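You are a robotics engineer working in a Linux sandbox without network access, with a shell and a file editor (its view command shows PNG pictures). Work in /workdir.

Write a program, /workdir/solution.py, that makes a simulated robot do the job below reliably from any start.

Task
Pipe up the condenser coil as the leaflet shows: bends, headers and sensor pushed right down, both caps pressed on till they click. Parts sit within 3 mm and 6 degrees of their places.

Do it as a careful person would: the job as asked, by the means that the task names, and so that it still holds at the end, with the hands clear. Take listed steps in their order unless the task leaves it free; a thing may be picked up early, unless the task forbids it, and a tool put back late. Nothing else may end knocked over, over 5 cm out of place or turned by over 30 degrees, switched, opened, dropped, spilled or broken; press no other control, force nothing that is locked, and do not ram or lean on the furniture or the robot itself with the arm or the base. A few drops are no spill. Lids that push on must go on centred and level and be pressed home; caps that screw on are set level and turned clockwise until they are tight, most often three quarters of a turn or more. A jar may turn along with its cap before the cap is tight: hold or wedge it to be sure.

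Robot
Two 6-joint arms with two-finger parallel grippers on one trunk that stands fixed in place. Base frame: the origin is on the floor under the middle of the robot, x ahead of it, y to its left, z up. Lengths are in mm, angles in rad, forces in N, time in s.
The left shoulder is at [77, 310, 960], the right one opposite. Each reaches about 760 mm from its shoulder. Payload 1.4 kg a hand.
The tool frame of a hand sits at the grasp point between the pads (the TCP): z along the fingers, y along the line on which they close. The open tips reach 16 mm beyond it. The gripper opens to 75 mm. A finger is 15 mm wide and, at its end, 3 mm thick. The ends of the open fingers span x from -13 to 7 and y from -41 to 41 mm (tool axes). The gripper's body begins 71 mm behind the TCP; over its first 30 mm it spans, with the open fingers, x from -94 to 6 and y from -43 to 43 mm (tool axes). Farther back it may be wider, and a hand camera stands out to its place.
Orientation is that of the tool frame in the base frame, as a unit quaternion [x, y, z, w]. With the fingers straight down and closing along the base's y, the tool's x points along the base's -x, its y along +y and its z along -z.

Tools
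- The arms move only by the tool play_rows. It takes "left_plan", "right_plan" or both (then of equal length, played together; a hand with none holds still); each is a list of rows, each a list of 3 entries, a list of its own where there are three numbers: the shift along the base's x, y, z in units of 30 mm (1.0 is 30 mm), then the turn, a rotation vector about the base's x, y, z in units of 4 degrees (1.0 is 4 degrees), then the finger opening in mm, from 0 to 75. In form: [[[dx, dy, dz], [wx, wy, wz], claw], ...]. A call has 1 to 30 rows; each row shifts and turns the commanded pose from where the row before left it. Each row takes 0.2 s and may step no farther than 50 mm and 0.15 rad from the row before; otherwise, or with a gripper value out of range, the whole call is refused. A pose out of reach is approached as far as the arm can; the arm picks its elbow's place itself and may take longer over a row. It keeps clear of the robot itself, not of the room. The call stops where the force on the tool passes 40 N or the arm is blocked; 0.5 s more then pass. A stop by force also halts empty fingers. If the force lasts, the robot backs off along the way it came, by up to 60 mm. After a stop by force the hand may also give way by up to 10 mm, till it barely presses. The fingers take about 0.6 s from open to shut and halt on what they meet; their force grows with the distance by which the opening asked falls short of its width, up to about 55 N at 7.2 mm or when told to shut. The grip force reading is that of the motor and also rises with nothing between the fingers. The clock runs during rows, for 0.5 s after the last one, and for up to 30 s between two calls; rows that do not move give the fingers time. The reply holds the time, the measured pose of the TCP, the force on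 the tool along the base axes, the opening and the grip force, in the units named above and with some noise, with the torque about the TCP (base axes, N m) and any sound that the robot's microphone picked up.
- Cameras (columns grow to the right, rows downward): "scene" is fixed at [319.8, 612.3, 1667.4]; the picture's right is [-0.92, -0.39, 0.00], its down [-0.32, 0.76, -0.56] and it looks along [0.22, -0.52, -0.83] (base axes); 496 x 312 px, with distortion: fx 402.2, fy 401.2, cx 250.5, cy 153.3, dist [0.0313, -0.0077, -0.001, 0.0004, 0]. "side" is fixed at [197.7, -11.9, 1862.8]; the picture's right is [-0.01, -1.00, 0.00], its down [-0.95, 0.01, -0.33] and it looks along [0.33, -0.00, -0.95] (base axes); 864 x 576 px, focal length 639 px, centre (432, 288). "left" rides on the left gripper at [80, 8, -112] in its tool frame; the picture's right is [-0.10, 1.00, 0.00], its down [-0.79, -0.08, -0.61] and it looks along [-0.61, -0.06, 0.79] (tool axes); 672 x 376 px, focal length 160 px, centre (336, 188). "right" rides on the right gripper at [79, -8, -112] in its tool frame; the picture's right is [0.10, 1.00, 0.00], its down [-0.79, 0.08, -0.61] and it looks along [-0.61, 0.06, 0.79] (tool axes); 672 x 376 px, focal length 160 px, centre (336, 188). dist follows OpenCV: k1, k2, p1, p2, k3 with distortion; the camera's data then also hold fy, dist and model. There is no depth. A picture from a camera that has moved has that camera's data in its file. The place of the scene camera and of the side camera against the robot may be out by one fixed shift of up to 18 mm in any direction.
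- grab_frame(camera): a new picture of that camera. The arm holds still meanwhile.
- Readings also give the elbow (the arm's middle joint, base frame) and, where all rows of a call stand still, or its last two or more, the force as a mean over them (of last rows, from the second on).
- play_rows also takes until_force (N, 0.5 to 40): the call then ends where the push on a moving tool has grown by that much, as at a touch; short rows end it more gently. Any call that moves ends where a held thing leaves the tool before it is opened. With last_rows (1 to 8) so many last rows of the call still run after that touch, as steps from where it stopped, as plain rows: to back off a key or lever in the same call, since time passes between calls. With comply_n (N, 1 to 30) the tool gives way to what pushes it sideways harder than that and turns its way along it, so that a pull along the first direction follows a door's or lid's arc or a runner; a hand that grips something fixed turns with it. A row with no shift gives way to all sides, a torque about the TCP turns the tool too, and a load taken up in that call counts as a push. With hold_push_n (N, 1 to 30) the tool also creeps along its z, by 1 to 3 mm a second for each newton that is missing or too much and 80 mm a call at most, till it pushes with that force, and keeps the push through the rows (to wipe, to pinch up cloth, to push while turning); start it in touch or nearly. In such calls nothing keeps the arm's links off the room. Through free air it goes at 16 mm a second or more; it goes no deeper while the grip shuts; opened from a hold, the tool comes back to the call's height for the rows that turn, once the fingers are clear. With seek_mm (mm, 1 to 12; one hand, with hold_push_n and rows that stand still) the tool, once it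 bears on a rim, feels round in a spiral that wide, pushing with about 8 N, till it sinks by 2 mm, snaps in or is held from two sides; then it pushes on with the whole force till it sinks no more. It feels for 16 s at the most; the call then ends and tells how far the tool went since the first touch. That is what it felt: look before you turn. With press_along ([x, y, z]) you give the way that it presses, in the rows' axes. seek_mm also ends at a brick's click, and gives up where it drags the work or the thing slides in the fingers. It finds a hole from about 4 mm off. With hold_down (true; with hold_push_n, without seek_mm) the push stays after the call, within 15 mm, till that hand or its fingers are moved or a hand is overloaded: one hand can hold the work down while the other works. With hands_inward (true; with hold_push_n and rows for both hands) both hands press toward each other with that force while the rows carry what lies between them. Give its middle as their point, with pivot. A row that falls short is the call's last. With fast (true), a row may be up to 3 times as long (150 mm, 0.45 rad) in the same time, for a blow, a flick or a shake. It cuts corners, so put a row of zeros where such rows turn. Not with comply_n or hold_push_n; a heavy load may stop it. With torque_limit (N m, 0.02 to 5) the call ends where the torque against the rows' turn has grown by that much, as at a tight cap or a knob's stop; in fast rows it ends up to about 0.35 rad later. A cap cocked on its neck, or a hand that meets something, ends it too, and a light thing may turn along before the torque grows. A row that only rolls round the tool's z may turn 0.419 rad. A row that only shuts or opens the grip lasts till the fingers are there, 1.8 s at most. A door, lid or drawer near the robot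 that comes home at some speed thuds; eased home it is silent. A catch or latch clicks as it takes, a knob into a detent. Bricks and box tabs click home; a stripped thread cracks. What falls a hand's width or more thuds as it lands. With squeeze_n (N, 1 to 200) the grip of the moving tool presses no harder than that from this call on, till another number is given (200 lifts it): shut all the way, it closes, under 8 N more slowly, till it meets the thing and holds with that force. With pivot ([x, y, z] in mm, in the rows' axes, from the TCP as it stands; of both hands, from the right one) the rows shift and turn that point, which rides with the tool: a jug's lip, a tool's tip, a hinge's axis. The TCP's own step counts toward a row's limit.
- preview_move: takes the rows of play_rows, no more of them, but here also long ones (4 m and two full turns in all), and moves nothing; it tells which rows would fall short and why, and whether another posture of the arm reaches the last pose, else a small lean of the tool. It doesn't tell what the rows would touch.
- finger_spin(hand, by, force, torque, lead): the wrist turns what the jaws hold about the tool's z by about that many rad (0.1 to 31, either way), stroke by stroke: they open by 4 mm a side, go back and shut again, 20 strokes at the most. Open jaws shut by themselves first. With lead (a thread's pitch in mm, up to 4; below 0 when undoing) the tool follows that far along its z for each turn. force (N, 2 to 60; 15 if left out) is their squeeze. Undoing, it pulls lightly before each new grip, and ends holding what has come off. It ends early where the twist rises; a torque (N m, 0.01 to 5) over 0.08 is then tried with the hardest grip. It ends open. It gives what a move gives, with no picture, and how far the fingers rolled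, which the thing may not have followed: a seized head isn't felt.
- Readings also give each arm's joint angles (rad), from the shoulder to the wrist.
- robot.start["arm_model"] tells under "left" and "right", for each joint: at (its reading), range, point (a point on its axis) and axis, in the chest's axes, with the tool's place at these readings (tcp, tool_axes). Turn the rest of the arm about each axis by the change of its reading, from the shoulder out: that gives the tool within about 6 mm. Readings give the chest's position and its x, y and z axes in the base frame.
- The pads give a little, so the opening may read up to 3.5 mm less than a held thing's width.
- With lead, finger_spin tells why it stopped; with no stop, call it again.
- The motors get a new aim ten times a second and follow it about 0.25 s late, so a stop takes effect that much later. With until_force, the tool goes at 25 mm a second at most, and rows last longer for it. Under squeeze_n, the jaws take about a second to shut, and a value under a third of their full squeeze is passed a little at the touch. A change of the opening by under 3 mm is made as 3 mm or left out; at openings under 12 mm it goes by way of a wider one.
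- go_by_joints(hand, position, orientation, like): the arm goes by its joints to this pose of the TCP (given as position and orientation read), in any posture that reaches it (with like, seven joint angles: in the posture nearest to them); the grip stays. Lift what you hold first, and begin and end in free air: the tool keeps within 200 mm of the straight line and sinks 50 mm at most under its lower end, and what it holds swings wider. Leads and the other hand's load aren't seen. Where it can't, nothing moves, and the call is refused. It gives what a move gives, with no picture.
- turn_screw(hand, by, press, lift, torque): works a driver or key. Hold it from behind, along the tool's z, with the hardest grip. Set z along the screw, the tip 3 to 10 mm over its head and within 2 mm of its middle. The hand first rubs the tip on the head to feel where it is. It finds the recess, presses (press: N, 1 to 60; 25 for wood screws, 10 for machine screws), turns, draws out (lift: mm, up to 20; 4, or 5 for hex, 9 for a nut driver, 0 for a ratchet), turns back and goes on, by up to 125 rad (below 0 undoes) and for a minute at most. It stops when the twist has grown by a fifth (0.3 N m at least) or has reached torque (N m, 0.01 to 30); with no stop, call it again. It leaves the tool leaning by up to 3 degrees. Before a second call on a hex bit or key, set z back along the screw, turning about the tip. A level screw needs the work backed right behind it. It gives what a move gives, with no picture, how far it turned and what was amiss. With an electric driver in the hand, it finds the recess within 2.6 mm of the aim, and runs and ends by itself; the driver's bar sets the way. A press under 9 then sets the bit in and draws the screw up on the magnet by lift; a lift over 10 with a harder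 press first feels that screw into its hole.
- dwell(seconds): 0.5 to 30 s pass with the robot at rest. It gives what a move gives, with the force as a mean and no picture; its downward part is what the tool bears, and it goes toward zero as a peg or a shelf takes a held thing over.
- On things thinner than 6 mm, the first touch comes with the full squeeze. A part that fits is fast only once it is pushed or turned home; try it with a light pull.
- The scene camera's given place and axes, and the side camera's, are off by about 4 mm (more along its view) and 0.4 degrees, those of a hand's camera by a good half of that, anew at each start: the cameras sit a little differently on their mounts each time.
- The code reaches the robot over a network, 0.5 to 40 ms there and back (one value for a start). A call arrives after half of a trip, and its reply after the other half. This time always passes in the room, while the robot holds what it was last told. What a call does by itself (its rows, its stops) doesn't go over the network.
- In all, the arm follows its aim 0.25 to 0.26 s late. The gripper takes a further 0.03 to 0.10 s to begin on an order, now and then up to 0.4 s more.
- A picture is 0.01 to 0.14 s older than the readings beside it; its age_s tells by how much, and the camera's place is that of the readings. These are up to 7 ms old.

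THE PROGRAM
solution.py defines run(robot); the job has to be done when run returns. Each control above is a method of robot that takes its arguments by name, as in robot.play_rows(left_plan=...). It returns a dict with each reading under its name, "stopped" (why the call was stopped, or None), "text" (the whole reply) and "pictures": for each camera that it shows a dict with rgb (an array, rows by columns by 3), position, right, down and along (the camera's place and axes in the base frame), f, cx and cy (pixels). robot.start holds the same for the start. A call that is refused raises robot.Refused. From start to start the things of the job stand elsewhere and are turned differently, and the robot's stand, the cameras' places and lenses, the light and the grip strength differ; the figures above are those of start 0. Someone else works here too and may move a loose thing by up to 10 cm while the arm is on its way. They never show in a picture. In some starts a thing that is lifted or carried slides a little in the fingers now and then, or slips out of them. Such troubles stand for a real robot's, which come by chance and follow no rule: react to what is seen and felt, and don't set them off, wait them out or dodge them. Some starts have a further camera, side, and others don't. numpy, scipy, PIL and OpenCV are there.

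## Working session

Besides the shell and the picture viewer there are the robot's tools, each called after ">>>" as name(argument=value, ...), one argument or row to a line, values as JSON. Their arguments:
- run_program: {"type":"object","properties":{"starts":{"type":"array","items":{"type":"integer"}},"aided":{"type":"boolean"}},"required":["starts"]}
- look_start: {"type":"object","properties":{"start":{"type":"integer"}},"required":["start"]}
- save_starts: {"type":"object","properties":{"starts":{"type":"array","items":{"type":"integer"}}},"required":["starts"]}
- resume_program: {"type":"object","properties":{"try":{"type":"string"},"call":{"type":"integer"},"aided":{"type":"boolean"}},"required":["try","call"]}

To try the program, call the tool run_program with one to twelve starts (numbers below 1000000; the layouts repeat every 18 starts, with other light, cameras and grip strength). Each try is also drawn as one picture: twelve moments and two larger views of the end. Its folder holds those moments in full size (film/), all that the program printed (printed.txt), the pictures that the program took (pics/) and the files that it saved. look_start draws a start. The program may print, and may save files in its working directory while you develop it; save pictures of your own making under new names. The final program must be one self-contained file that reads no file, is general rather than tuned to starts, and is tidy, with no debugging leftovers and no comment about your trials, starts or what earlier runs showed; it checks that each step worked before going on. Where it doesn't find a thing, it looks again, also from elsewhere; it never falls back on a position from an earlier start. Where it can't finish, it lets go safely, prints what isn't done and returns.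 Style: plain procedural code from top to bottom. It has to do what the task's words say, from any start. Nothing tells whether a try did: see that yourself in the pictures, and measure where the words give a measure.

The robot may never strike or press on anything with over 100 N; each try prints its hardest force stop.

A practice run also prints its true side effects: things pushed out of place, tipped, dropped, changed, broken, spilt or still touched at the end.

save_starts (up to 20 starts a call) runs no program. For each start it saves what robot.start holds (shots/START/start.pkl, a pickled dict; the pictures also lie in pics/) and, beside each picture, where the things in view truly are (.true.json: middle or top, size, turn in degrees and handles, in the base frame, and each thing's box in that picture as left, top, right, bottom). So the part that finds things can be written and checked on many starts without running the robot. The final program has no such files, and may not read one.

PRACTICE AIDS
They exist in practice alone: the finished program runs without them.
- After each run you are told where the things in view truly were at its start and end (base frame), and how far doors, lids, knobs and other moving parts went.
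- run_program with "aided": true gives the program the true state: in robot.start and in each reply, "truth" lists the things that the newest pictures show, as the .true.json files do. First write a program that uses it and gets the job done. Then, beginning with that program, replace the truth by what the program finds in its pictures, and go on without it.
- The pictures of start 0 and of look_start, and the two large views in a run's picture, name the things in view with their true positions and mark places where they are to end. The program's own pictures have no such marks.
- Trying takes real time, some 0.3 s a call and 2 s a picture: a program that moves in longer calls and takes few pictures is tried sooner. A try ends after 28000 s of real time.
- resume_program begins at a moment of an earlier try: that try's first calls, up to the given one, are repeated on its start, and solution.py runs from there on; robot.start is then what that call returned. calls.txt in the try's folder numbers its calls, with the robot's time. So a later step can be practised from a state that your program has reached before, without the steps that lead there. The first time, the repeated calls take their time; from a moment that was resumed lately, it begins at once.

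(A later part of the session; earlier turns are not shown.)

>>> run_program(
  starts=[248,241,237,243,245,238,249,247],
  aided=true,
)

```text
start 248: the program ran to its end; ended at 1839 s after 635 calls; force stops 0; side effects: none; picture: runs/034_start248/film.png
truly, at the start (base frame, mm): copper coil bend middle [491.0, 319.0, 766.0], turned -2.0 degrees; copper coil bend middle [489.0, 277.0, 766.0], turned -2.0 degrees; copper coil bend middle [488.0, 235.0, 766.0], turned -2.0 degrees; copper coil bend middle [486.0, 193.0, 766.0], turned -2.0 degrees; copper coil bend middle [484.0, 151.0, 766.0], turned -2.0 degrees; copper coil bend middle [482.0, 110.0, 766.0], turned -2.0 degrees; copper coil bend middle [481.0, 68.0, 766.0], turned -2.0 degrees; copper coil bend middle [479.0, 26.0, 766.0], turned -2.0 degrees; copper coil bend middle [477.0, -16.0, 766.0], turned -2.0 degrees; copper coil bend middle [472.0, -112.0, 761.0], turned 176.0 degrees; inlet header middle [678.0, 357.0, 793.0], turned 7.0 degrees; outlet header middle [679.0, -170.0, 793.0], turned -6.0 degrees; yellow coil sensor middle [477.0, -313.0, 767.0], turned -86.0 degrees; red header cap middle [797.0, 432.0, 749.0], turned 105.0 degrees; blue header cap middle [786.0, -268.0, 749.0], turned -160.0 degrees; bend holder block middle [483.0, 131.0, 747.0], turned -92.0 degrees
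truly, at the end (base frame, mm): copper coil bend middle [491.0, 319.0, 766.0], turned -2.0 degrees; copper coil bend middle [639.0, 81.0, 862.0], turned -30.0 degrees; copper coil bend middle [688.0, 33.0, 862.0], turned 90.0 degrees; copper coil bend middle [655.0, 167.0, 862.0], turned 90.0 degrees; copper coil bend middle [622.0, 185.0, 862.0], turned 90.0 degrees; copper coil bend middle [671.0, 119.0, 862.0], turned 30.0 degrees; copper coil bend middle [639.0, 233.0, 862.0], turned -30.0 degrees; copper coil bend middle [622.0, 33.0, 862.0], turned -90.0 degrees; copper coil bend middle [655.0, 14.0, 862.0], turned -90.0 degrees; copper coil bend middle [688.0, 186.0, 862.0], turned -90.0 degrees; inlet header middle [688.0, 167.0, 889.0], turned -90.0 degrees; outlet header middle [622.0, 52.0, 889.0], turned 90.0 degrees; yellow coil sensor middle [685.0, -67.0, 862.0], turned -55.0 degrees; red header cap middle [688.0, 167.0, 931.0], turned 77.0 degrees; blue header cap middle [622.0, 52.0, 931.0], turned -126.0 degrees; bend holder block middle [483.0, 130.0, 747.0], turned -92.0 degrees
bend: the part is out of reach 933.6 []
bend: the part is out of reach 994.3 []
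bend: the part is out of reach 1059.7 []
done 111111111011111 1838.8

start 241: the program ran to its end; ended at 1659 s after 561 calls; force stops 0; side effects: none; picture: runs/034_start241/film.png
truly, at the start (base frame, mm): copper coil bend middle [483.0, 156.0, 766.0], turned 5.0 degrees; copper coil bend middle [487.0, 114.0, 766.0], turned 5.0 degrees; copper coil bend middle [490.0, 72.0, 766.0], turned 5.0 degrees; copper coil bend middle [494.0, 30.0, 766.0], turned 5.0 degrees; copper coil bend middle [497.0, -12.0, 766.0], turned 5.0 degrees; copper coil bend middle [501.0, -53.0, 766.0], turned 5.0 degrees; copper coil bend middle [504.0, -95.0, 766.0], turned 5.0 degrees; copper coil bend middle [507.0, -137.0, 766.0], turned 5.0 degrees; copper coil bend middle [511.0, -179.0, 766.0], turned 5.0 degrees; copper coil bend middle [514.0, -221.0, 766.0], turned 5.0 degrees; inlet header middle [599.0, 346.0, 793.0], turned 24.0 degrees; outlet header middle [742.0, -208.0, 793.0], turned -4.0 degrees; yellow coil sensor middle [555.0, -335.0, 767.0], turned 177.0 degrees; red header cap middle [780.0, 398.0, 749.0], turned -163.0 degrees; blue header cap middle [741.0, -276.0, 749.0], turned -52.0 degrees; bend holder block middle [499.0, -32.0, 747.0], turned -85.0 degrees
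truly, at the end (base frame, mm): copper coil bend middle [688.0, 136.0, 862.0], turned 90.0 degrees; copper coil bend middle [655.0, 117.0, 862.0], turned 90.0 degrees; copper coil bend middle [622.0, 136.0, 862.0], turned 89.0 degrees; copper coil bend middle [622.0, -17.0, 862.0], turned 90.0 degrees; copper coil bend middle [639.0, 31.0, 862.0], turned -29.0 degrees; copper coil bend middle [639.0, 183.0, 862.0], turned -30.0 degrees; copper coil bend middle [672.0, 69.0, 862.0], turned 30.0 degrees; copper coil bend middle [655.0, -36.0, 862.0], turned -90.0 degrees; copper coil bend middle [672.0, -83.0, 862.0], turned 30.0 degrees; copper coil bend middle [688.0, -17.0, 862.0], turned -90.0 degrees; inlet header middle [688.0, 117.0, 889.0], turned 90.0 degrees; outlet header middle [622.0, 2.0, 889.0], turned -90.0 degrees; yellow coil sensor middle [685.0, -117.0, 862.0], turned -156.0 degrees; red header cap middle [688.0, 117.0, 931.0], turned -169.0 degrees; blue header cap middle [622.0, 2.0, 931.0], turned -23.0 degrees; header holder block middle [594.0, 345.0, 747.0], turned -66.0 degrees
done 111111111111111 1659.3

start 237: the program ran to its end; ended at 2530 s after 872 calls; force stops 0; side effects: none; picture: runs/034_start237/film.png
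truly, at the start (base frame, mm): copper coil bend middle [482.0, 182.0, 761.0], turned 100.0 degrees; copper coil bend middle [482.0, 87.0, 766.0], turned 3.0 degrees; copper coil bend middle [485.0, 46.0, 766.0], turned 3.0 degrees; copper coil bend middle [487.0, 4.0, 766.0], turned 3.0 degrees; copper coil bend middle [490.0, -38.0, 766.0], turned 3.0 degrees; copper coil bend middle [492.0, -80.0, 766.0], turned 3.0 degrees; copper coil bend middle [495.0, -122.0, 766.0], turned 3.0 degrees; copper coil bend middle [497.0, -164.0, 766.0], turned 3.0 degrees; copper coil bend middle [500.0, -206.0, 766.0], turned 3.0 degrees; copper coil bend middle [502.0, -248.0, 766.0], turned 3.0 degrees; inlet header middle [708.0, 255.0, 793.0], turned -20.0 degrees; outlet header middle [683.0, -265.0, 793.0], turned 9.0 degrees; yellow coil sensor middle [486.0, -394.0, 767.0], turned -92.0 degrees; red header cap middle [561.0, 242.0, 749.0], turned -120.0 degrees; blue header cap middle [765.0, -412.0, 749.0], turned -10.0 degrees; bend holder block middle [491.0, -59.0, 747.0], turned -87.0 degrees
truly, at the end (base frame, mm): copper coil bend middle [688.0, 86.0, 862.0], turned -90.0 degrees; copper coil bend middle [655.0, 66.0, 862.0], turned 90.0 degrees; copper coil bend middle [622.0, 86.0, 862.0], turned 89.0 degrees; copper coil bend middle [639.0, 133.0, 862.0], turned -29.0 degrees; copper coil bend middle [622.0, -67.0, 862.0], turned -90.0 degrees; copper coil bend middle [655.0, -85.0, 862.0], turned -90.0 degrees; copper coil bend middle [688.0, -67.0, 862.0], turned -90.0 degrees; copper coil bend middle [639.0, -19.0, 862.0], turned 150.0 degrees; copper coil bend middle [672.0, -133.0, 862.0], turned 29.0 degrees; copper coil bend middle [672.0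, 19.0, 862.0], turned 29.0 degrees; inlet header middle [688.0, 67.0, 889.0], turned -90.0 degrees; outlet header middle [622.0, -48.0, 889.0], turned 90.0 degrees; yellow coil sensor middle [685.0, -167.0, 862.0], turned -63.0 degrees; red header cap middle [561.0, 242.0, 749.0], turned -120.0 degrees; blue header cap middle [622.0, -48.0, 931.0], turned -12.0 degrees; sensor holder block middle [620.0, -345.0, 747.0], turned -90.0 degrees
bend: the part does not go home 687.1 []
bend: the grip does not suit the seat 1593.4 []
red cap: the part is out of reach 2120.9 []
red cap: the part is out of reach 2188.8 []
red cap: the part is out of reach 2248.5 []
done 111111111111011 2530.4

start 243: the program ran to its end; ended at 1363 s after 467 calls; force stops 0; side effects: none; picture: runs/034_start243/film.png
truly, at the start (base frame, mm): copper coil bend middle [477.0, 308.0, 761.0], turned 167.0 degrees; copper coil bend middle [483.0, 233.0, 766.0], turned -2.0 degrees; copper coil bend middle [482.0, 191.0, 766.0], turned -2.0 degrees; copper coil bend middle [480.0, 149.0, 766.0], turned -2.0 degrees; copper coil bend middle [479.0, 107.0, 766.0], turned -2.0 degrees; copper coil bend middle [477.0, 65.0, 766.0], turned -2.0 degrees; copper coil bend middle [476.0, 23.0, 766.0], turned -2.0 degrees; copper coil bend middle [474.0, -19.0, 766.0], turned -2.0 degrees; copper coil bend middle [473.0, -61.0, 766.0], turned -2.0 degrees; copper coil bend middle [471.0, -103.0, 766.0], turned -2.0 degrees; inlet header middle [626.0, 411.0, 793.0], turned 8.0 degrees; outlet header middle [679.0, -152.0, 793.0], turned 1.0 degrees; yellow coil sensor middle [562.0, -215.0, 767.0], turned 166.0 degrees; red header cap middle [704.0, 501.0, 749.0],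 turned 134.0 degrees; blue header cap middle [490.0, -324.0, 749.0], turned -6.0 degrees; bend holder block middle [478.0, 86.0, 747.0], turned -92.0 degrees
truly, at the end (base frame, mm): copper coil bend middle [688.0, 34.0, 862.0], turned 90.0 degrees; copper coil bend middle [688.0, 185.0, 862.0], turned 90.0 degrees; copper coil bend middle [655.0, 167.0, 862.0], turned 90.0 degrees; copper coil bend middle [655.0, 15.0, 862.0], turned 90.0 degrees; copper coil bend middle [622.0, 186.0, 862.0], turned 90.0 degrees; copper coil bend middle [622.0, 33.0, 862.0], turned 90.0 degrees; copper coil bend middle [639.0, 81.0, 862.0], turned -30.0 degrees; copper coil bend middle [639.0, 233.0, 862.0], turned -30.0 degrees; copper coil bend middle [672.0, 119.0, 862.0], turned 31.0 degrees; copper coil bend middle [672.0, -33.0, 862.0], turned 30.0 degrees; inlet header middle [688.0, 167.0, 889.0], turned -90.0 degrees; outlet header middle [622.0, 52.0, 889.0], turned 90.0 degrees; yellow coil sensor middle [685.0, -67.0, 862.0], turned -164.0 degrees; red header cap middle [688.0, 167.0, 931.0], turned 117.0 degrees; blue header cap middle [622.0, 52.0, 931.0], turned 22.0 degrees; header holder block middle [621.0, 409.0, 747.0], turned -83.0 degrees
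done 111111111111111 1362.8

start 245: the program ran to its end; ended at 1367 s after 468 calls; force stops 0; side effects: none; picture: runs/034_start245/film.png
truly, at the start (base frame, mm): copper coil bend middle [509.0, 306.0, 766.0], turned -7.0 degrees; copper coil bend middle [504.0, 265.0, 766.0], turned -7.0 degrees; copper coil bend middle [499.0, 223.0, 766.0], turned -7.0 degrees; copper coil bend middle [493.0, 181.0, 766.0], turned -7.0 degrees; copper coil bend middle [488.0, 140.0, 766.0], turned -7.0 degrees; copper coil bend middle [483.0, 98.0, 766.0], turned -7.0 degrees; copper coil bend middle [477.0, 56.0, 766.0], turned -7.0 degrees; copper coil bend middle [472.0, 15.0, 766.0], turned -7.0 degrees; copper coil bend middle [466.0, -27.0, 766.0], turned -7.0 degrees; copper coil bend middle [461.0, -69.0, 766.0], turned -7.0 degrees; inlet header middle [724.0, 366.0, 793.0], turned -26.0 degrees; outlet header middle [579.0, -152.0, 793.0], turned -4.0 degrees; yellow coil sensor middle [666.0, -325.0, 767.0], turned 164.0 degrees; red header cap middle [542.0, 383.0, 749.0], turned -41.0 degrees; blue header cap middle [718.0, -301.0, 749.0], turned -24.0 degrees
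truly, at the end (base frame, mm): copper coil bend middle [688.0, 186.0, 862.0], turned 90.0 degrees; copper coil bend middle [688.0, 33.0, 862.0], turned 90.0 degrees; copper coil bend middle [655.0, 167.0, 862.0], turned 90.0 degrees; copper coil bend middle [655.0, 15.0, 862.0], turned 90.0 degrees; copper coil bend middle [622.0, 186.0, 862.0], turned 90.0 degrees; copper coil bend middle [622.0, 33.0, 862.0], turned 90.0 degrees; copper coil bend middle [638.0, 81.0, 862.0], turned -30.0 degrees; copper coil bend middle [638.0, 233.0, 862.0], turned -31.0 degrees; copper coil bend middle [672.0, 119.0, 862.0], turned 31.0 degrees; copper coil bend middle [671.0, -33.0, 862.0], turned 30.0 degrees; inlet header middle [688.0, 167.0, 889.0], turned -90.0 degrees; outlet header middle [622.0, 52.0, 889.0], turned 90.0 degrees; yellow coil sensor middle [685.0, -67.0, 862.0], turned -166.0 degrees; red header cap middle [688.0, 167.0, 931.0], turned -56.0 degrees; blue header cap middle [622.0, 52.0, 931.0], turned 46.0 degrees; bend holder block middle [485.0, 119.0, 747.0], turned -97.0 degrees
done 111111111111111 1366.6

start 238: the program ran to its end; ended at 2336 s after 849 calls; force stops 2, the hardest at 40 N; side effects: none; picture: runs/034_start238/film.png
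truly, at the start (base frame, mm): copper coil bend middle [501.0, 285.0, 766.0], turned 0.0 degrees; copper coil bend middle [501.0, 243.0, 766.0], turned 0.0 degrees; copper coil bend middle [501.0, 201.0, 766.0], turned 0.0 degrees; copper coil bend middle [501.0, 159.0, 766.0], turned 0.0 degrees; copper coil bend middle [501.0, 117.0, 766.0], turned 0.0 degrees; copper coil bend middle [501.0, 75.0, 766.0], turned 0.0 degrees; copper coil bend middle [501.0, 33.0, 766.0], turned 0.0 degrees; copper coil bend middle [501.0, -9.0, 766.0], turned 0.0 degrees; copper coil bend middle [501.0, -51.0, 766.0], turned 0.0 degrees; copper coil bend middle [503.0, -181.0, 761.0], turned -30.0 degrees; inlet header middle [740.0, 392.0, 793.0], turned 6.0 degrees; outlet header middle [656.0, -160.0, 793.0], turned -8.0 degrees; yellow coil sensor middle [535.0, -276.0, 767.0], turned -15.0 degrees; red header cap middle [428.0, 318.0, 749.0], turned -30.0 degrees; blue header cap middle [757.0, -277.0, 749.0], turned -136.0 degrees
truly, at the end (base frame, mm): copper coil bend middle [688.0, 186.0, 862.0], turned 90.0 degrees; copper coil bend middle [688.0, 33.0, 862.0], turned 90.0 degrees; copper coil bend middle [655.0, 167.0, 862.0], turned 90.0 degrees; copper coil bend middle [655.0, 15.0, 862.0], turned 89.0 degrees; copper coil bend middle [622.0, 186.0, 862.0], turned 90.0 degrees; copper coil bend middle [622.0, 33.0, 862.0], turned 90.0 degrees; copper coil bend middle [639.0, 233.0, 862.0], turned -30.0 degrees; copper coil bend middle [639.0, 81.0, 862.0], turned -30.0 degrees; copper coil bend middle [672.0, 119.0, 862.0], turned 31.0 degrees; copper coil bend middle [672.0, -33.0, 862.0], turned 29.0 degrees; inlet header middle [688.0, 167.0, 889.0],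 turned 90.0 degrees; outlet header middle [622.0, 53.0, 889.0], turned 90.0 degrees; yellow coil sensor middle [685.0, -67.0, 862.0], turned 17.0 degrees; red header cap middle [688.0, 167.0, 931.0], turned -29.0 degrees; blue header cap middle [622.0, 53.0, 931.0], turned -125.0 degrees; bend holder block middle [500.0, 96.0, 747.0], turned -90.0 degrees
inlet header: the part is not where it was 879.5 []
outlet header: a move was stopped 1054.7 []
outlet header: the arm is held up 1298.7 []
outlet header: the arm is held up 1477.6 []
blue cap: the part is out of reach 1883.3 ['heard: snap']
done 111111111111111 2336.2

start 249: the program ran to its end; ended at 1699 s after 585 calls; force stops 0; side effects: none; picture: runs/034_start249/film.png
truly, at the start (base frame, mm): copper coil bend middle [523.0, 290.0, 766.0], turned -12.0 degrees; copper coil bend middle [515.0, 249.0, 766.0], turned -12.0 degrees; copper coil bend middle [506.0, 208.0, 766.0], turned -12.0 degrees; copper coil bend middle [497.0, 167.0, 766.0], turned -12.0 degrees; copper coil bend middle [489.0, 126.0, 766.0], turned -12.0 degrees; copper coil bend middle [480.0, 85.0, 766.0], turned -12.0 degrees; copper coil bend middle [471.0, 44.0, 766.0], turned -12.0 degrees; copper coil bend middle [463.0, 3.0, 766.0], turned -12.0 degrees; copper coil bend middle [454.0, -38.0, 766.0], turned -12.0 degrees; copper coil bend middle [478.0, -153.0, 761.0], turned 136.0 degrees; inlet header middle [688.0, 376.0, 793.0], turned -6.0 degrees; outlet header middle [690.0, -159.0, 793.0], turned -1.0 degrees; yellow coil sensor middle [635.0, -380.0, 767.0], turned -5.0 degrees; red header cap middle [522.0, 416.0, 749.0], turned 66.0 degrees; blue header cap middle [706.0, -257.0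, 749.0], turned 103.0 degrees
truly, at the end (base frame, mm): copper coil bend middle [671.0, 119.0, 862.0], turned 30.0 degrees; copper coil bend middle [639.0, 81.0, 862.0], turned -30.0 degrees; copper coil bend middle [672.0, -33.0, 862.0], turned -151.0 degrees; copper coil bend middle [688.0, 33.0, 862.0], turned -90.0 degrees; copper coil bend middle [655.0, 167.0, 862.0], turned 90.0 degrees; copper coil bend middle [622.0, 186.0, 862.0], turned 90.0 degrees; copper coil bend middle [639.0, 234.0, 862.0], turned -30.0 degrees; copper coil bend middle [622.0, 33.0, 862.0], turned -90.0 degrees; copper coil bend middle [655.0, 14.0, 862.0], turned -90.0 degrees; copper coil bend middle [688.0, 186.0, 862.0], turned 90.0 degrees; inlet header middle [688.0, 167.0, 889.0], turned -90.0 degrees; outlet header middle [622.0, 52.0, 889.0], turned 90.0 degrees; yellow coil sensor middle [685.0, -67.0, 862.0], turned 25.0 degrees; red header cap middle [688.0, 167.0, 931.0], turned 52.0 degrees; blue header cap middle [622.0, 52.0, 931.0], turned 118.0 degrees; sensor holder block middle [620.0, -245.0, 747.0], turned -90.0 degrees
bend: the part is not where it was 900.6 []
done 111111111111111 1698.9

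start 247: the program ran to its end; ended at 1519 s after 516 calls; force stops 0; side effects: none; picture: runs/034_start247/film.png
truly, at the start (base frame, mm): copper coil bend middle [493.0, 142.0, 766.0], turned -4.0 degrees; copper coil bend middle [490.0, 100.0, 766.0], turned -4.0 degrees; copper coil bend middle [487.0, 58.0, 766.0], turned -4.0 degrees; copper coil bend middle [483.0, 16.0, 766.0], turned -4.0 degrees; copper coil bend middle [480.0, -26.0, 766.0], turned -4.0 degrees; copper coil bend middle [477.0, -68.0, 766.0], turned -4.0 degrees; copper coil bend middle [473.0, -110.0, 766.0], turned -4.0 degrees; copper coil bend middle [470.0, -151.0, 766.0], turned -4.0 degrees; copper coil bend middle [467.0, -193.0, 766.0], turned -4.0 degrees; copper coil bend middle [565.0, -234.0, 761.0], turned -78.0 degrees; inlet header middle [654.0, 249.0, 793.0], turned -15.0 degrees; outlet header middle [656.0, -303.0, 793.0], turned 0.0 degrees; yellow coil sensor middle [560.0, -363.0, 767.0], turned 70.0 degrees; red header cap middle [577.0, 352.0, 749.0], turned 148.0 degrees; blue header cap middle [725.0, -440.0, 749.0], turned 108.0 degrees; bend holder block middle [478.0, -47.0, 747.0], turned -94.0 degrees
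truly, at the end (base frame, mm): copper coil bend middle [688.0, 36.0, 862.0], turned 90.0 degrees; copper coil bend middle [655.0, 17.0, 862.0], turned 90.0 degrees; copper coil bend middle [622.0, 35.0, 862.0], turned 90.0 degrees; copper coil bend middle [638.0, -69.0, 862.0], turned -30.0 degrees; copper coil bend middle [672.0, -183.0, 862.0], turned 30.0 degrees; copper coil bend middle [639.0, 83.0, 862.0], turned -29.0 degrees; copper coil bend middle [672.0, -31.0, 862.0], turned 30.0 degrees; copper coil bend middle [622.0, -117.0, 862.0], turned -90.0 degrees; copper coil bend middle [655.0, -135.0, 862.0], turned -90.0 degrees; copper coil bend middle [688.0, -116.0, 862.0], turned -90.0 degrees; inlet header middle [688.0, 17.0, 889.0], turned -90.0 degrees; outlet header middle [622.0, -97.0, 889.0], turned 90.0 degrees; yellow coil sensor middle [685.0, -217.0, 862.0], turned 102.0 degrees; red header cap middle [688.0, 17.0, 931.0], turned 119.0 degrees; blue header cap middle [622.0, -97.0, 931.0], turned 94.0 degrees; sensor holder block middle [620.0, -395.0, 747.0], turned -90.0 degrees
done 111111111111111 1518.7
```

```bash
cd /workdir; for s in 248 237 238 249; do echo == $s; grep -v '^    ' runs/034_start$s/notes.txt; done
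```

```text
== 248
PLAN 58s VIA bend left 105 [ 462. -130.  741.] lean 0 tilt 36 cant 0 50.8 66.8 margin [20. 66.] gap [4. 8.] sight 1.0
PLAN 144s  bend left 102 [368. 300. 740.] lean 0 tilt 48 cant 0 50.8 66.8 margin [39. 36.] gap [6. 4.] sight 1.0
PLAN 234s VIA bend left 100 [477. 217. 747.] lean 0 tilt 0 cant 0 12.7 28.7 margin [27. 46.] gap [ 6. 12.] sight 1.0
PLAN 286s  bend left 79 [370. 331. 740.] lean 0 tilt 55 cant 0 50.8 66.8 margin [25. 10.] gap [4. 4.] sight 1.0
PLAN 353s  bend left 67 [475. 175. 747.] lean 0 tilt 38 cant 0 50.8 66.8 margin [27. 21.] gap [4. 2.] sight 0.9
PLAN 424s  bend right 86 [467. -34. 746.] lean 0 tilt 54 cant 0 50.8 66.8 margin [23. 24.] gap [4. 4.] sight 1.0
PLAN 519s  bend left 90 [474. 133. 747.] lean 0 tilt 34 cant 0 50.8 66.8 margin [34. 39.] gap [4. 4.] sight 1.0
PLAN 600s  bend right 87 [468.   8. 747.] lean 0 tilt 52 cant 0 50.8 66.8 margin [27. 31.] gap [4. 4.] sight 1.0
PLAN 682s  bend left 92 [470.  49. 747.] lean 0 tilt 36 cant 0 12.7 28.7 margin [53. 29.] gap [6. 6.] sight 1.0
PLAN 778s  bend left 83 [472.  91. 747.] lean 0 tilt 60 cant 0 12.7 28.7 margin [45. 18.] gap [6. 6.] sight 1.0
PLAN 862s  bend left 91 [479. 259. 747.] lean 0 tilt 42 cant 0 12.7 28.7 margin [68. 28.] gap [6. 6.] sight 1.0
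bend: the part is out of reach 933.6 []
bend: the part is out of reach 994.3 []
bend: the part is out of reach 1059.7 []
PLAN 1122s  inlet header left 130 [667. 339. 745.] lean 0 tilt 72 cant 0 15.8 31.8 margin [32. 12.] gap [ 4. 12.] sight 1.0
PLAN 1313s  outlet header right 144 [ 668. -189.  745.] lean 0 tilt 60 cant 0 12.7 28.7 margin [16. 47.] gap [ 6. 12.] sight 1.0
PLAN 1496s  red cap left 104 [715. 414. 741.] lean 0 tilt 52 cant 0 21.3 37.3 margin [21. 31.] gap [4. 8.] sight 1.0
PLAN 1581s  blue cap right 103 [ 738. -276.  741.] lean 0 tilt 52 cant 0 18 34 margin [24. 27.] gap [4. 8.] sight 1.0
PLAN 1711s  sensor right 111 [ 467. -332.  740.] lean 0 tilt 49 cant 0 15.7 41.7 margin [48. 26.] gap [8. 8.] sight 1.0
done 111111111011111 1838.8
== 237
PLAN 57s VIA bend left 110 [473. 163. 741.] lean 0 tilt 0 cant 0 12.7 28.7 margin [26. 37.] gap [ 6. 12.] sight 1.0
PLAN 130s  bend left 97 [429. 242. 740.] lean 0 tilt 54 cant 0 50.8 66.8 margin [42. 16.] gap [6. 4.] sight 1.0
PLAN 202s VIA bend right 100 [ 490. -183.  747.] lean 0 tilt 0 cant 0 12.7 28.7 margin [24. 47.] gap [ 6. 12.] sight 1.0
PLAN 263s  bend right 86 [ 368. -238.  740.] lean 0 tilt 54 cant 0 50.8 66.8 margin [24. 28.] gap [6. 2.] sight 1.0
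bend: the part does not go home 687.1 []
PLAN 842s VIA bend right 110 [ 488. -141.  746.] lean 0 tilt 3 cant 0 12.7 28.7 margin [28. 47.] gap [ 6. 12.] sight 1.0
PLAN 898s  bend right 92 [ 368. -360.  740.] lean 0 tilt 55 cant 0 50.8 66.8 margin [26. 32.] gap [4. 2.] sight 1.0
PLAN 988s  bend left 71 [474.  68. 746.] lean 0 tilt 52 cant 0 50.8 66.8 margin [19. 28.] gap [4. 2.] sight 1.0
PLAN 1070s  bend right 73 [485. -99. 746.] lean 0 tilt 40 cant 0 50.8 66.8 margin [29. 11.] gap [4. 4.] sight 1.0
PLAN 1173s  bend left 74 [477.  26. 747.] lean 0 tilt 42 cant 0 50.8 66.8 margin [31. 26.] gap [4. 2.] sight 1.0
PLAN 1246s  bend right 89 [482. -58. 747.] lean 0 tilt 40 cant 0 50.8 66.8 margin [30. 32.] gap [4. 4.] sight 1.0
PLAN 1329s  bend left 91 [479. -16. 747.] lean 0 tilt 42 cant 0 12.7 28.7 margin [42. 26.] gap [6. 6.] sight 1.0
PLAN 1398s  bend right 88 [ 496. -267.  746.] lean 0 tilt 57 cant 0 12.7 28.7 margin [39. 26.] gap [6. 6.] sight 1.0
PLAN 1471s VIA bend right 98 [ 383. -250.  747.] lean 91 tilt -32 cant 0 50.8 66.8 margin [11. 11.] gap [2. 2.] sight 1.0
PLAN 1532s  bend right 51 [ 371. -240.  740.] lean 0 tilt 48 cant 0 50.8 66.8 margin [30. 14.] gap [6. 0.] sight 1.0
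bend: the grip does not suit the seat 1593.4 []
PLAN 1681s  bend right 49 [ 370. -241.  741.] lean 0 tilt 48 cant 0 50.8 66.8 margin [20. 14.] gap [6. 0.] sight 1.0
PLAN 1855s  bend right 90 [ 493. -225.  746.] lean 0 tilt 45 cant 0 12.7 28.7 margin [63. 30.] gap [6. 6.] sight 1.0
PLAN 1917s  inlet header left 90 [699. 238. 745.] lean 0 tilt 68 cant 0 15.8 31.8 margin [39. 26.] gap [ 4. 12.] sight 1.0
PLAN 1992s  outlet header right 150 [ 677. -283.  745.] lean 0 tilt 60 cant 0 12.7 28.7 margin [38. 36.] gap [ 6. 12.] sight 1.0
red cap: the part is out of reach 2120.9 []
red cap: the part is out of reach 2188.8 []
red cap: the part is out of reach 2248.5 []
PLAN 2309s  blue cap right 100 [ 739. -416.  741.] lean 0 tilt 52 cant 0 18 34 margin [16. 47.] gap [4. 8.] sight 1.0
PLAN 2400s  sensor right 108 [ 481. -413.  740.] lean 0 tilt 49 cant 0 15.7 41.7 margin [51. 33.] gap [12.  2.] sight 1.0
done 111111111111011 2530.4
== 238
PLAN 57s  bend left 83 [504. 288. 746.] lean 0 tilt 42 cant 0 50.8 66.8 margin [13. 31.] gap [4. 4.] sight 1.0
PLAN 137s  bend left 79 [505. 246. 747.] lean 0 tilt 54 cant 0 50.8 66.8 margin [12. 24.] gap [4. 4.] sight 1.0
PLAN 227s  bend left 90 [505. 204. 747.] lean 0 tilt 36 cant 0 50.8 66.8 margin [31. 30.] gap [4. 4.] sight 1.0
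PLAN 309s  bend left 70 [505. 162. 747.] lean 0 tilt 50 cant 0 50.8 66.8 margin [18. 26.] gap [4. 2.] sight 1.0
PLAN 385s  bend left 90 [505. 120. 746.] lean 0 tilt 34 cant 0 50.8 66.8 margin [35. 56.] gap [4. 4.] sight 1.0
PLAN 455s  bend left 89 [505.  78. 746.] lean 0 tilt 42 cant 0 50.8 66.8 margin [28. 33.] gap [4. 4.] sight 1.0
PLAN 524s  bend left 92 [506.  36. 746.] lean 0 tilt 33 cant 0 12.7 28.7 margin [52. 34.] gap [6. 6.] sight 1.0
PLAN 652s  bend left 88 [506. -48. 746.] lean 0 tilt 57 cant 0 12.7 28.7 margin [32. 25.] gap [6. 6.] sight 1.0
PLAN 728s  bend left 91 [506.  -6. 747.] lean 0 tilt 39 cant 0 12.7 28.7 margin [46. 32.] gap [6. 6.] sight 1.0
PLAN 807s  bend right 99 [ 509. -178.  741.] lean 0 tilt 51 cant 0 12.7 28.7 margin [29. 30.] gap [6. 6.] sight 1.0
PLAN 869s  inlet header left 68 [743. 398. 745.] lean 0 tilt 72 cant 0 15.8 31.8 margin [8. 9.] gap [ 4. 12.] sight 1.0
inlet header: the part is not where it was 879.5 []
PLAN 937s  inlet header left 65 [742. 398. 745.] lean 0 tilt 76 cant 0 15.8 31.8 margin [8. 7.] gap [4. 8.] sight 1.0
PLAN 1025s  outlet header right 148 [ 662. -155.  745.] lean 0 tilt 60 cant 0 12.7 28.7 margin [16. 44.] gap [ 6. 12.] sight 1.0
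outlet header: a move was stopped 1054.7 []
PLAN 1222s VIA outlet header right 45 [ 701. -254.  760.] lean 99 tilt 40 cant 0 15.9 31.9 margin [28. 28.] gap [4. 4.] sight 1.0
PLAN 1281s VIA outlet header right 148 [ 427. -240.  747.] lean 89 tilt 44 cant 0 12.7 28.7 margin [42. 42.] gap [4. 4.] sight 1.0
outlet header: the arm is held up 1298.7 []
PLAN 1459s VIA outlet header right 149 [ 427. -238.  747.] lean 89 tilt 32 cant 0 12.7 28.7 margin [51. 51.] gap [4. 4.] sight 1.0
outlet header: the arm is held up 1477.6 []
PLAN 1638s VIA outlet header right 156 [ 427. -238.  747.] lean 89 tilt 40 cant 0 12.7 28.7 margin [45. 45.] gap [4. 4.] sight 1.0
PLAN 1708s  outlet header right 175 [ 429. -240.  740.] lean 0 tilt 56 cant 0 12.7 28.7 margin [27. 42.] gap [ 6. 12.] sight 1.0
PLAN 1779s  red cap left 104 [431. 321. 740.] lean 0 tilt 48 cant 0 21.3 37.3 margin [37. 30.] gap [4. 8.] sight 1.0
blue cap: the part is out of reach 1883.3 ['heard: snap']
PLAN 1947s  outlet header right 168 [627.  56. 841.] lean 0 tilt 68 cant 0 12.7 28.7 margin [46. 46.] gap [6. 6.] sight 1.0
PLAN 2082s  blue cap right 123 [ 737. -275.  742.] lean 0 tilt 52 cant 0 18 34 margin [41. 23.] gap [4. 8.] sight 1.0
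PLAN 2214s  sensor right 107 [ 541. -273.  741.] lean 0 tilt 52 cant 0 15.7 41.7 margin [51. 14.] gap [12.  2.] sight 1.0
done 111111111111111 2336.2
== 249
PLAN 58s VIA bend left 102 [ 485. -166.  741.] lean 0 tilt 57 cant 0 12.7 28.7 margin [60. 35.] gap [ 6. 12.] sight 1.0
PLAN 126s  bend left 102 [397. 239. 740.] lean 0 tilt 50 cant 0 50.8 66.8 margin [18. 45.] gap [6. 4.] sight 1.0
PLAN 198s VIA bend left 100 [506. 154. 747.] lean 0 tilt 3 cant 0 12.7 28.7 margin [28. 23.] gap [ 6. 12.] sight 1.0
PLAN 252s  bend left 54 [397. 239. 740.] lean 0 tilt 56 cant 0 50.8 66.8 margin [24. 14.] gap [2. 2.] sight 1.0
PLAN 327s  bend left 84 [497. 112. 747.] lean 0 tilt 38 cant 0 50.8 66.8 margin [27. 23.] gap [4. 4.] sight 0.9
PLAN 403s  bend right 79 [462. -52. 746.] lean 0 tilt 56 cant 0 50.8 66.8 margin [25. 16.] gap [4. 4.] sight 1.0
PLAN 475s  bend left 75 [488.  71. 747.] lean 0 tilt 34 cant 0 50.8 66.8 margin [36. 41.] gap [4. 2.] sight 1.0
PLAN 545s  bend right 86 [471. -11. 746.] lean 0 tilt 55 cant 0 50.8 66.8 margin [29. 27.] gap [4. 4.] sight 1.0
PLAN 614s  bend left 92 [479.  31. 746.] lean 0 tilt 36 cant 0 12.7 28.7 margin [55. 32.] gap [6. 6.] sight 1.0
PLAN 680s  bend left 83 [533. 277. 746.] lean 0 tilt 60 cant 0 12.7 28.7 margin [39. 18.] gap [6. 6.] sight 1.0
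PLAN 744s  bend left 91 [524. 235. 747.] lean 0 tilt 42 cant 0 12.7 28.7 margin [65. 30.] gap [6. 6.] sight 1.0
PLAN 811s VIA bend right 43 [515. 195. 747.] lean 0 tilt 54 cant 0 50.8 66.8 margin [12. 22.] gap [0. 6.] sight 1.0
PLAN 896s  bend right 99 [ 428. -241.  740.] lean 0 tilt 57 cant 0 12.7 28.7 margin [24. 40.] gap [6. 6.] sight 1.0
bend: the part is not where it was 900.6 []
PLAN 1032s VIA bend right 6 [ 432. -235.  746.] lean 91 tilt -33 cant -18 12.7 17.7 margin [21. 21.] gap [0. 0.] sight 1.0
PLAN 1137s  bend right 102 [ 430. -241.  740.] lean 0 tilt 54 cant 0 12.7 28.7 margin [12. 30.] gap [6. 6.] sight 1.0
PLAN 1222s  inlet header left 93 [698. 361. 745.] lean 0 tilt 56 cant 0 15.8 31.8 margin [34. 27.] gap [ 4. 12.] sight 1.0
PLAN 1296s  outlet header right 88 [ 697. -173.  745.] lean 0 tilt 60 cant 0 12.7 28.7 margin [24. 24.] gap [ 6. 12.] sight 1.0
PLAN 1392s  red cap left 104 [532. 402. 741.] lean 0 tilt 52 cant 0 21.3 37.3 margin [53. 33.] gap [4. 8.] sight 1.0
PLAN 1480s  blue cap right 89 [ 712. -272.  741.] lean 0 tilt 54 cant 0 18 34 margin [50. 20.] gap [4. 8.] sight 1.0
PLAN 1572s  sensor right 106 [ 641. -394.  740.] lean 0 tilt 55 cant 0 15.7 41.7 margin [56. 31.] gap [8. 2.] sight 1.0
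done 111111111111111 1698.9
```

```bash
cd /workdir; awk '/PLAN 869s/,/PLAN 1779s/' runs/034_start238/notes.txt | cut -c1-220
```

```text
PLAN 869s  inlet header left 68 [743. 398. 745.] lean 0 tilt 72 cant 0 15.8 31.8 margin [8. 9.] gap [ 4. 12.] sight 1.0
    found 0.25 211 [ 9.02  4.    0.4   0.31 -0.22  0.07]
inlet header: the part is not where it was 879.5 []
    survey [] inl 0.59 0.86 out 0.59 0.82 red 0.83 0.96 blu 0.84 0.97 sen 0.83 0.88
PLAN 937s  inlet header left 65 [742. 398. 745.] lean 0 tilt 76 cant 0 15.8 31.8 margin [8. 7.] gap [4. 8.] sight 1.0
    found 0.77 615 [ 0.68  1.9   0.73  0.23 -0.02 -0.36]
    settle [2.5  1.07 8.33]
    settle [-0.85 -1.24 -0.86]
    found 0.83 769 [-0.13 -0.96 -0.93 -0.14 -0.02  0.02]
    settle [-0.98 -0.32 -6.07]
    settle [-0.2  -0.89 -0.34]
    found 0.87 694 [ 0.18  0.87 -0.33 -0.02 -0.02  0.05]
    aside [-0.07  1.59 -0.72]
    grip 15.0 15.8
    lifted [ -4.23  -1.79 -22.53]
    held False [0. 0. 0.] 0.86 804 [ 2.07 -1.29 -1.3  -1.31 -1.18 -1.54] 14.7
    aim [-1.38  0.17]
    settle [ -5.88   0.   -11.57]
    settle [ 0.71 -1.88 -1.42]
    held True [0.51 0.64 0.33] 0.83 753 [ 1.73 -1.36 -1.25 -1.18 -0.86 -1.44] 14.7
    hover [ 0.55 -1.6   6.76] [0.3  0.56] 1.79
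    settle [ 0.09 -0.67 -2.52]
    held True [0.09 0.56 0.45] 0.82 642 [ 1.77 -1.22 -1.19 -1.12 -0.94 -1.52] 14.7
    hover [ 0.38 -0.6  -1.97] [ 0.15 -0.07] 0.81
    sunk [-0.26 -0.01  5.67] [-0.18  0.  ]
    sunk [0.08 0.51 1.18] [-0.59 -0.27]
    held True [ 0.61 -0.51 -0.73] 0.76 477 [ 1.61  0.64 -1.27 -0.02 -1.27 -2.66] 14.7
    centred [-1.81 -0.12  0.53] [ 1.03 -0.58] 3.12
    seen inlet header 1 False 0.78 735 [-0.82 -1.74  0.38] [ 0.36 -0.  ]
PLAN 1025s  outlet header right 148 [ 662. -155.  745.] lean 0 tilt 60 cant 0 12.7 28.7 margin [16. 44.] gap [ 6. 12.] sight 1.0
    found 0.89 434 [ 0.64 -0.84 -0.23 -0.23 -0.21 -0.22]
    settle [ 0.02 -0.88 -1.58]
    found 0.89 624 [-0.36  0.57  0.46 -0.02  0.22  0.02]
    settle [-0.16  0.64 -1.43]
    found 0.86 664 [ 0.39 -0.37 -0.1   0.06  0.06  0.07]
    aside [-0.04 -0.02 -1.15]
    grip 11.7 12.7
    lifted [-1.82  1.32 -2.02]
    stroke [ 764.07 -272.32] [-18.36  16.97  -0.  ] -167.75
    STOP stopped in row 7 (right hand): the held thing left the tool; the commanded pose is now the measured one
outlet header: a move was stopped 1054.7 []
    seen outlet header 3 True 0.17 156 [ 0.14 -0.74 -1.4 ] [ 4.27 -0.77]
    seen outlet header 1 True 0.22 85 [ 0.02 -0.65 -2.06] [ 4.09 -1.6 ]
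    seen outlet header 1 True 0.15 58 [-0.15  0.54  0.97] [-3.45  2.6 ]
    seen outlet header 1 True 0.29 62 [-0.   -0.02  1.71] [-1.55  1.45]
    doubtful blue cap 0.8 0.44 [ 690.45 -320.82  740.48]
    doubtful blue cap 0.85 0.43 [ 691.17 -321.81  740.53]
    survey [('outlet header', 1), ('blue cap', 1)] red 0.83 0.96 sen 0.81 0.93
    maybe outlet header 0.67 [ 723.63 -301.62  753.1 ]
    stray outlet header 0.61 1300 [ 701.16 -254.23  760.34] [-0.04 -0.99 -0.15] flat 0.34 686
    maybe blue cap 0.94 [ 692.89 -324.06  746.78]
    stray blue cap 0.58 244 [ 683.22 -326.87  750.32] [0.01 1.   0.05] flat 0.54 228
    maybe blue cap 0.9 [ 763.83 -288.42  756.11]
    stray blue cap 0.79 150 [ 763.04 -268.96  740.55] [0.09 0.01 1.  ] flat 0.69 123
PLAN 1222s VIA outlet header right 45 [ 701. -254.  760.] lean 99 tilt 40 cant 0 15.9 31.9 margin [28. 28.] gap [4. 4.] sight 1.0
    found 0.82 455 [ 1.31 -0.27 -0.32  0.29  0.17  0.03]
    settle [-1.33 -0.4   0.51]
    found 0.8 406 [ 0.08 -0.12  0.23  0.21  0.02  0.05]
    settle [ 1.49 -0.19 -1.35]
    found 0.85 380 [ 0.16  0.29 -0.07  0.04  0.01  0.04]
    aside [ 0.46  0.53 -1.48]
    grip 14.7 15.9
    lifted [-10.49   1.67 -19.56]
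    held False [0. 0. 0.] 0.73 313 [-0.39 -0.02  0.6   0.23 -0.    0.19] 14.7
    rest -55.2 [ 430.  -240.   746.5] 90.0
    held False [0. 0. 0.] 0.81 354 [-0.58  0.35  0.83  0.61  0.06  0.19] 14.7
    settle [-2.33  0.13 -3.38]
    held False [0. 0. 0.] 0.82 355 [-0.98  0.64  0.75  0.88  0.25  0.09] 14.7
    stood [-3.98  1.51  2.82] [-49.42 -28.97]
    stray outlet header 0.68 1877 [ 426.64 -239.66  746.15] [-0.    1.    0.03] flat 0.67 1860
PLAN 1281s VIA outlet header right 148 [ 427. -240.  747.] lean 89 tilt 44 cant 0 12.7 28.7 margin [42. 42.] gap [4. 4.] sight 1.0
    found 0.88 457 [-0.85 -0.05 -1.73 -0.14 -0.07  0.09]
    settle [1.67 0.31 2.13]
    found 0.86 418 [ 0.28 -0.7   0.2  -0.09 -0.04 -0.06]
    STOP stopped in row 13 (right hand): the force on the tool passed its limit at 40 N (the readings are from after the stop); the commanded pose is now the measured one
outlet header: the arm is held up 1298.7 []
    doubtful blue cap 0.87 0.26 [ 398.16 -303.63  742.15]
    doubtful blue cap 0.88 0.37 [ 400.82 -309.28  739.17]
    survey [('outlet header', 1), ('blue cap', 1)] red 0.88 0.94 sen 0.82 0.93
    maybe outlet header 0.69 [ 385.18 -265.46  751.1 ]
    stray outlet header 0.57 1566 [ 426.54 -237.83  746.19] [0.   1.   0.02] flat 0.57 1561
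    maybe blue cap 0.93 [ 395.38 -302.7   755.06]
    stray blue cap 0.45 181 [ 403.93 -317.11  746.36] [0.1  0.98 0.15] flat 0.43 165
    maybe blue cap 0.91 [ 758.78 -271.75  751.42]
    stray blue cap 0.74 94 [ 763.42 -267.78  739.12] [0.07 0.05 1.  ] flat 0.76 97
PLAN 1459s VIA outlet header right 149 [ 427. -238.  747.] lean 89 tilt 32 cant 0 12.7 28.7 margin [51. 51.] gap [4. 4.] sight 1.0
    found 0.93 479 [-0.74 -0.24 -0.86 -0.15 -0.1  -0.06]
    settle [ 0.61  0.51 -0.62]
    found 0.89 452 [ 0.88 -0.67  0.12 -0.15 -0.08 -0.05]
    STOP stopped in row 13 (right hand): the force on the tool passed its limit at 40 N (the readings are from after the stop); the commanded pose is now the measured one
outlet header: the arm is held up 1477.6 []
    doubtful blue cap 0.87 0.22 [ 398.26 -303.67  742.1 ]
    doubtful blue cap 0.88 0.43 [ 401.2  -310.17  738.73]
    survey [('outlet header', 1), ('blue cap', 1)] red 0.88 0.91 sen 0.80 0.94
    maybe outlet header 0.69 [ 385.97 -265.16  751.06]
    stray outlet header 0.63 1746 [ 426.64 -237.78  745.78] [-0.    1.    0.03] flat 0.61 1711
    maybe blue cap 0.94 [ 398.23 -304.44  754.73]
    stray blue cap 0.5 191 [ 396.19 -302.61  748.48] [0.09 0.99 0.08] flat 0.44 168
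    maybe blue cap 0.9 [ 353.68 -231.99  753.62]
    stray blue cap 0.42 185 [ 346.57 -219.84  745.85] [0.04 0.99 0.11] flat 0.37 167
    maybe blue cap 0.9 [ 765.16 -270.97  745.05]
    stray blue cap 0.96 115 [ 761.94 -268.49  740.15] [0.03 0.02 1.  ] flat 0.95 115
PLAN 1638s VIA outlet header right 156 [ 427. -238.  747.] lean 89 tilt 40 cant 0 12.7 28.7 margin [45. 45.] gap [4. 4.] sight 1.0
    found 0.9 466 [ 1.47 -0.74 -0.95 -0.18 -0.33  0.14]
    settle [ 0.7  -0.33 -0.53]
    found 0.86 419 [-0.08 -0.76 -0.35 -0.17 -0.01 -0.05]
    settle [-2.78  1.08  0.93]
    settle [-2.15  0.82  1.06]
    settle [-1.58  1.15  0.63]
    settle [-1.47  0.79  0.73]
    found 0.88 353 [-0.55 -0.27  0.13 -0.14  0.03 -0.04]
    aside [-0.13 -0.65  1.56]
    grip 11.4 12.7
    lifted [-5.31 -0.29 -5.53]
    held False [0. 0. 0.] 0.9 370 [ 0.87  0.11  0.58 -0.18 -0.13  0.15] 11.4
    rest 171.8 [ 430. -240.  740.] 0.0
    held True [ 0.47 -0.29 -0.23] 0.9 397 [ 0.83 -0.01  1.14 -0.24 -0.15  0.22] 11.4
    settle [-1.33  1.36 -6.03]
    settle [-1.27 -0.51 -1.75]
    held False [0. 0. 0.] 0.91 393 [ 0.94 -0.22  0.89 -0.41 -0.2   0.24] 11.4
    stood [-1.23  0.51 -1.89] [ 0.16 -0.35]
PLAN 1708s  outlet header right 175 [ 429. -240.  740.] lean 0 tilt 56 cant 0 12.7 28.7 margin [27. 42.] gap [ 6. 12.] sight 1.0
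    found 0.92 649 [-0.42 -0.12  0.28  0.29  0.1  -0.32]
    settle [ 1.28 -1.51  3.72]
    settle [-0.07  1.04  1.32]
    found 0.92 744 [ 0.06  1.46 -0.35  0.16  0.06  0.09]
    settle [ 0.44  1.24 -0.39]
    found 0.9 744 [ 0.24  0.58  0.06 -0.05  0.03  0.12]
    aside [ 0.26 -0.54 -0.47]
    grip 11.7 12.7
    lifted [-3.33 -0.69 -5.3 ]
    held True [ 0.16 -0.2  -0.06] 0.87 607 [-0.87 -0.18  0.09  0.09  0.    0.03] 11.7
    aim [-1.6  -1.03]
    settle [ -6.63  -4.9  -10.21]
    settle [ 0.68  1.42 -1.54]
    held True [ 0.19  0.57 -0.04] 0.83 527 [-0.87 -1.1   0.05 -0.69  0.03 -0.14] 11.7
    hover [0.83 2.44 7.58] [-0.5  -0.03] 2.65
    settle [0.8  0.65 1.56]
    held True [0.2  1.1  0.02] 0.82 521 [-0.82 -1.57  0.08 -1.13 -0.03 -0.02] 11.7
    hover [0.44 1.04 2.07] [-0.36 -0.15] 1.22
    sunk [ 0.7  -0.46  5.29] [-0.2  -0.39]
    sunk [1.24 0.77 0.27] [-0.52 -0.3 ]
    held True [ 0.01 -0.03 -0.06] 0.82 436 [-1.04 -0.74  0.07 -0.51  0.06 -0.21] 11.7
    centred [0.48 0.07 0.65] [ 0.45 -0.09] 1.02
    seen outlet header 1 True 0.87 474 [ 0.21 -0.    0.06] [0.19 0.07]
PLAN 1779s  red cap left 104 [431. 321. 740.] lean 0 tilt 48 cant 0 21.3 37.3 margin [37. 30.] gap [4. 8.] sight 1.0
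```

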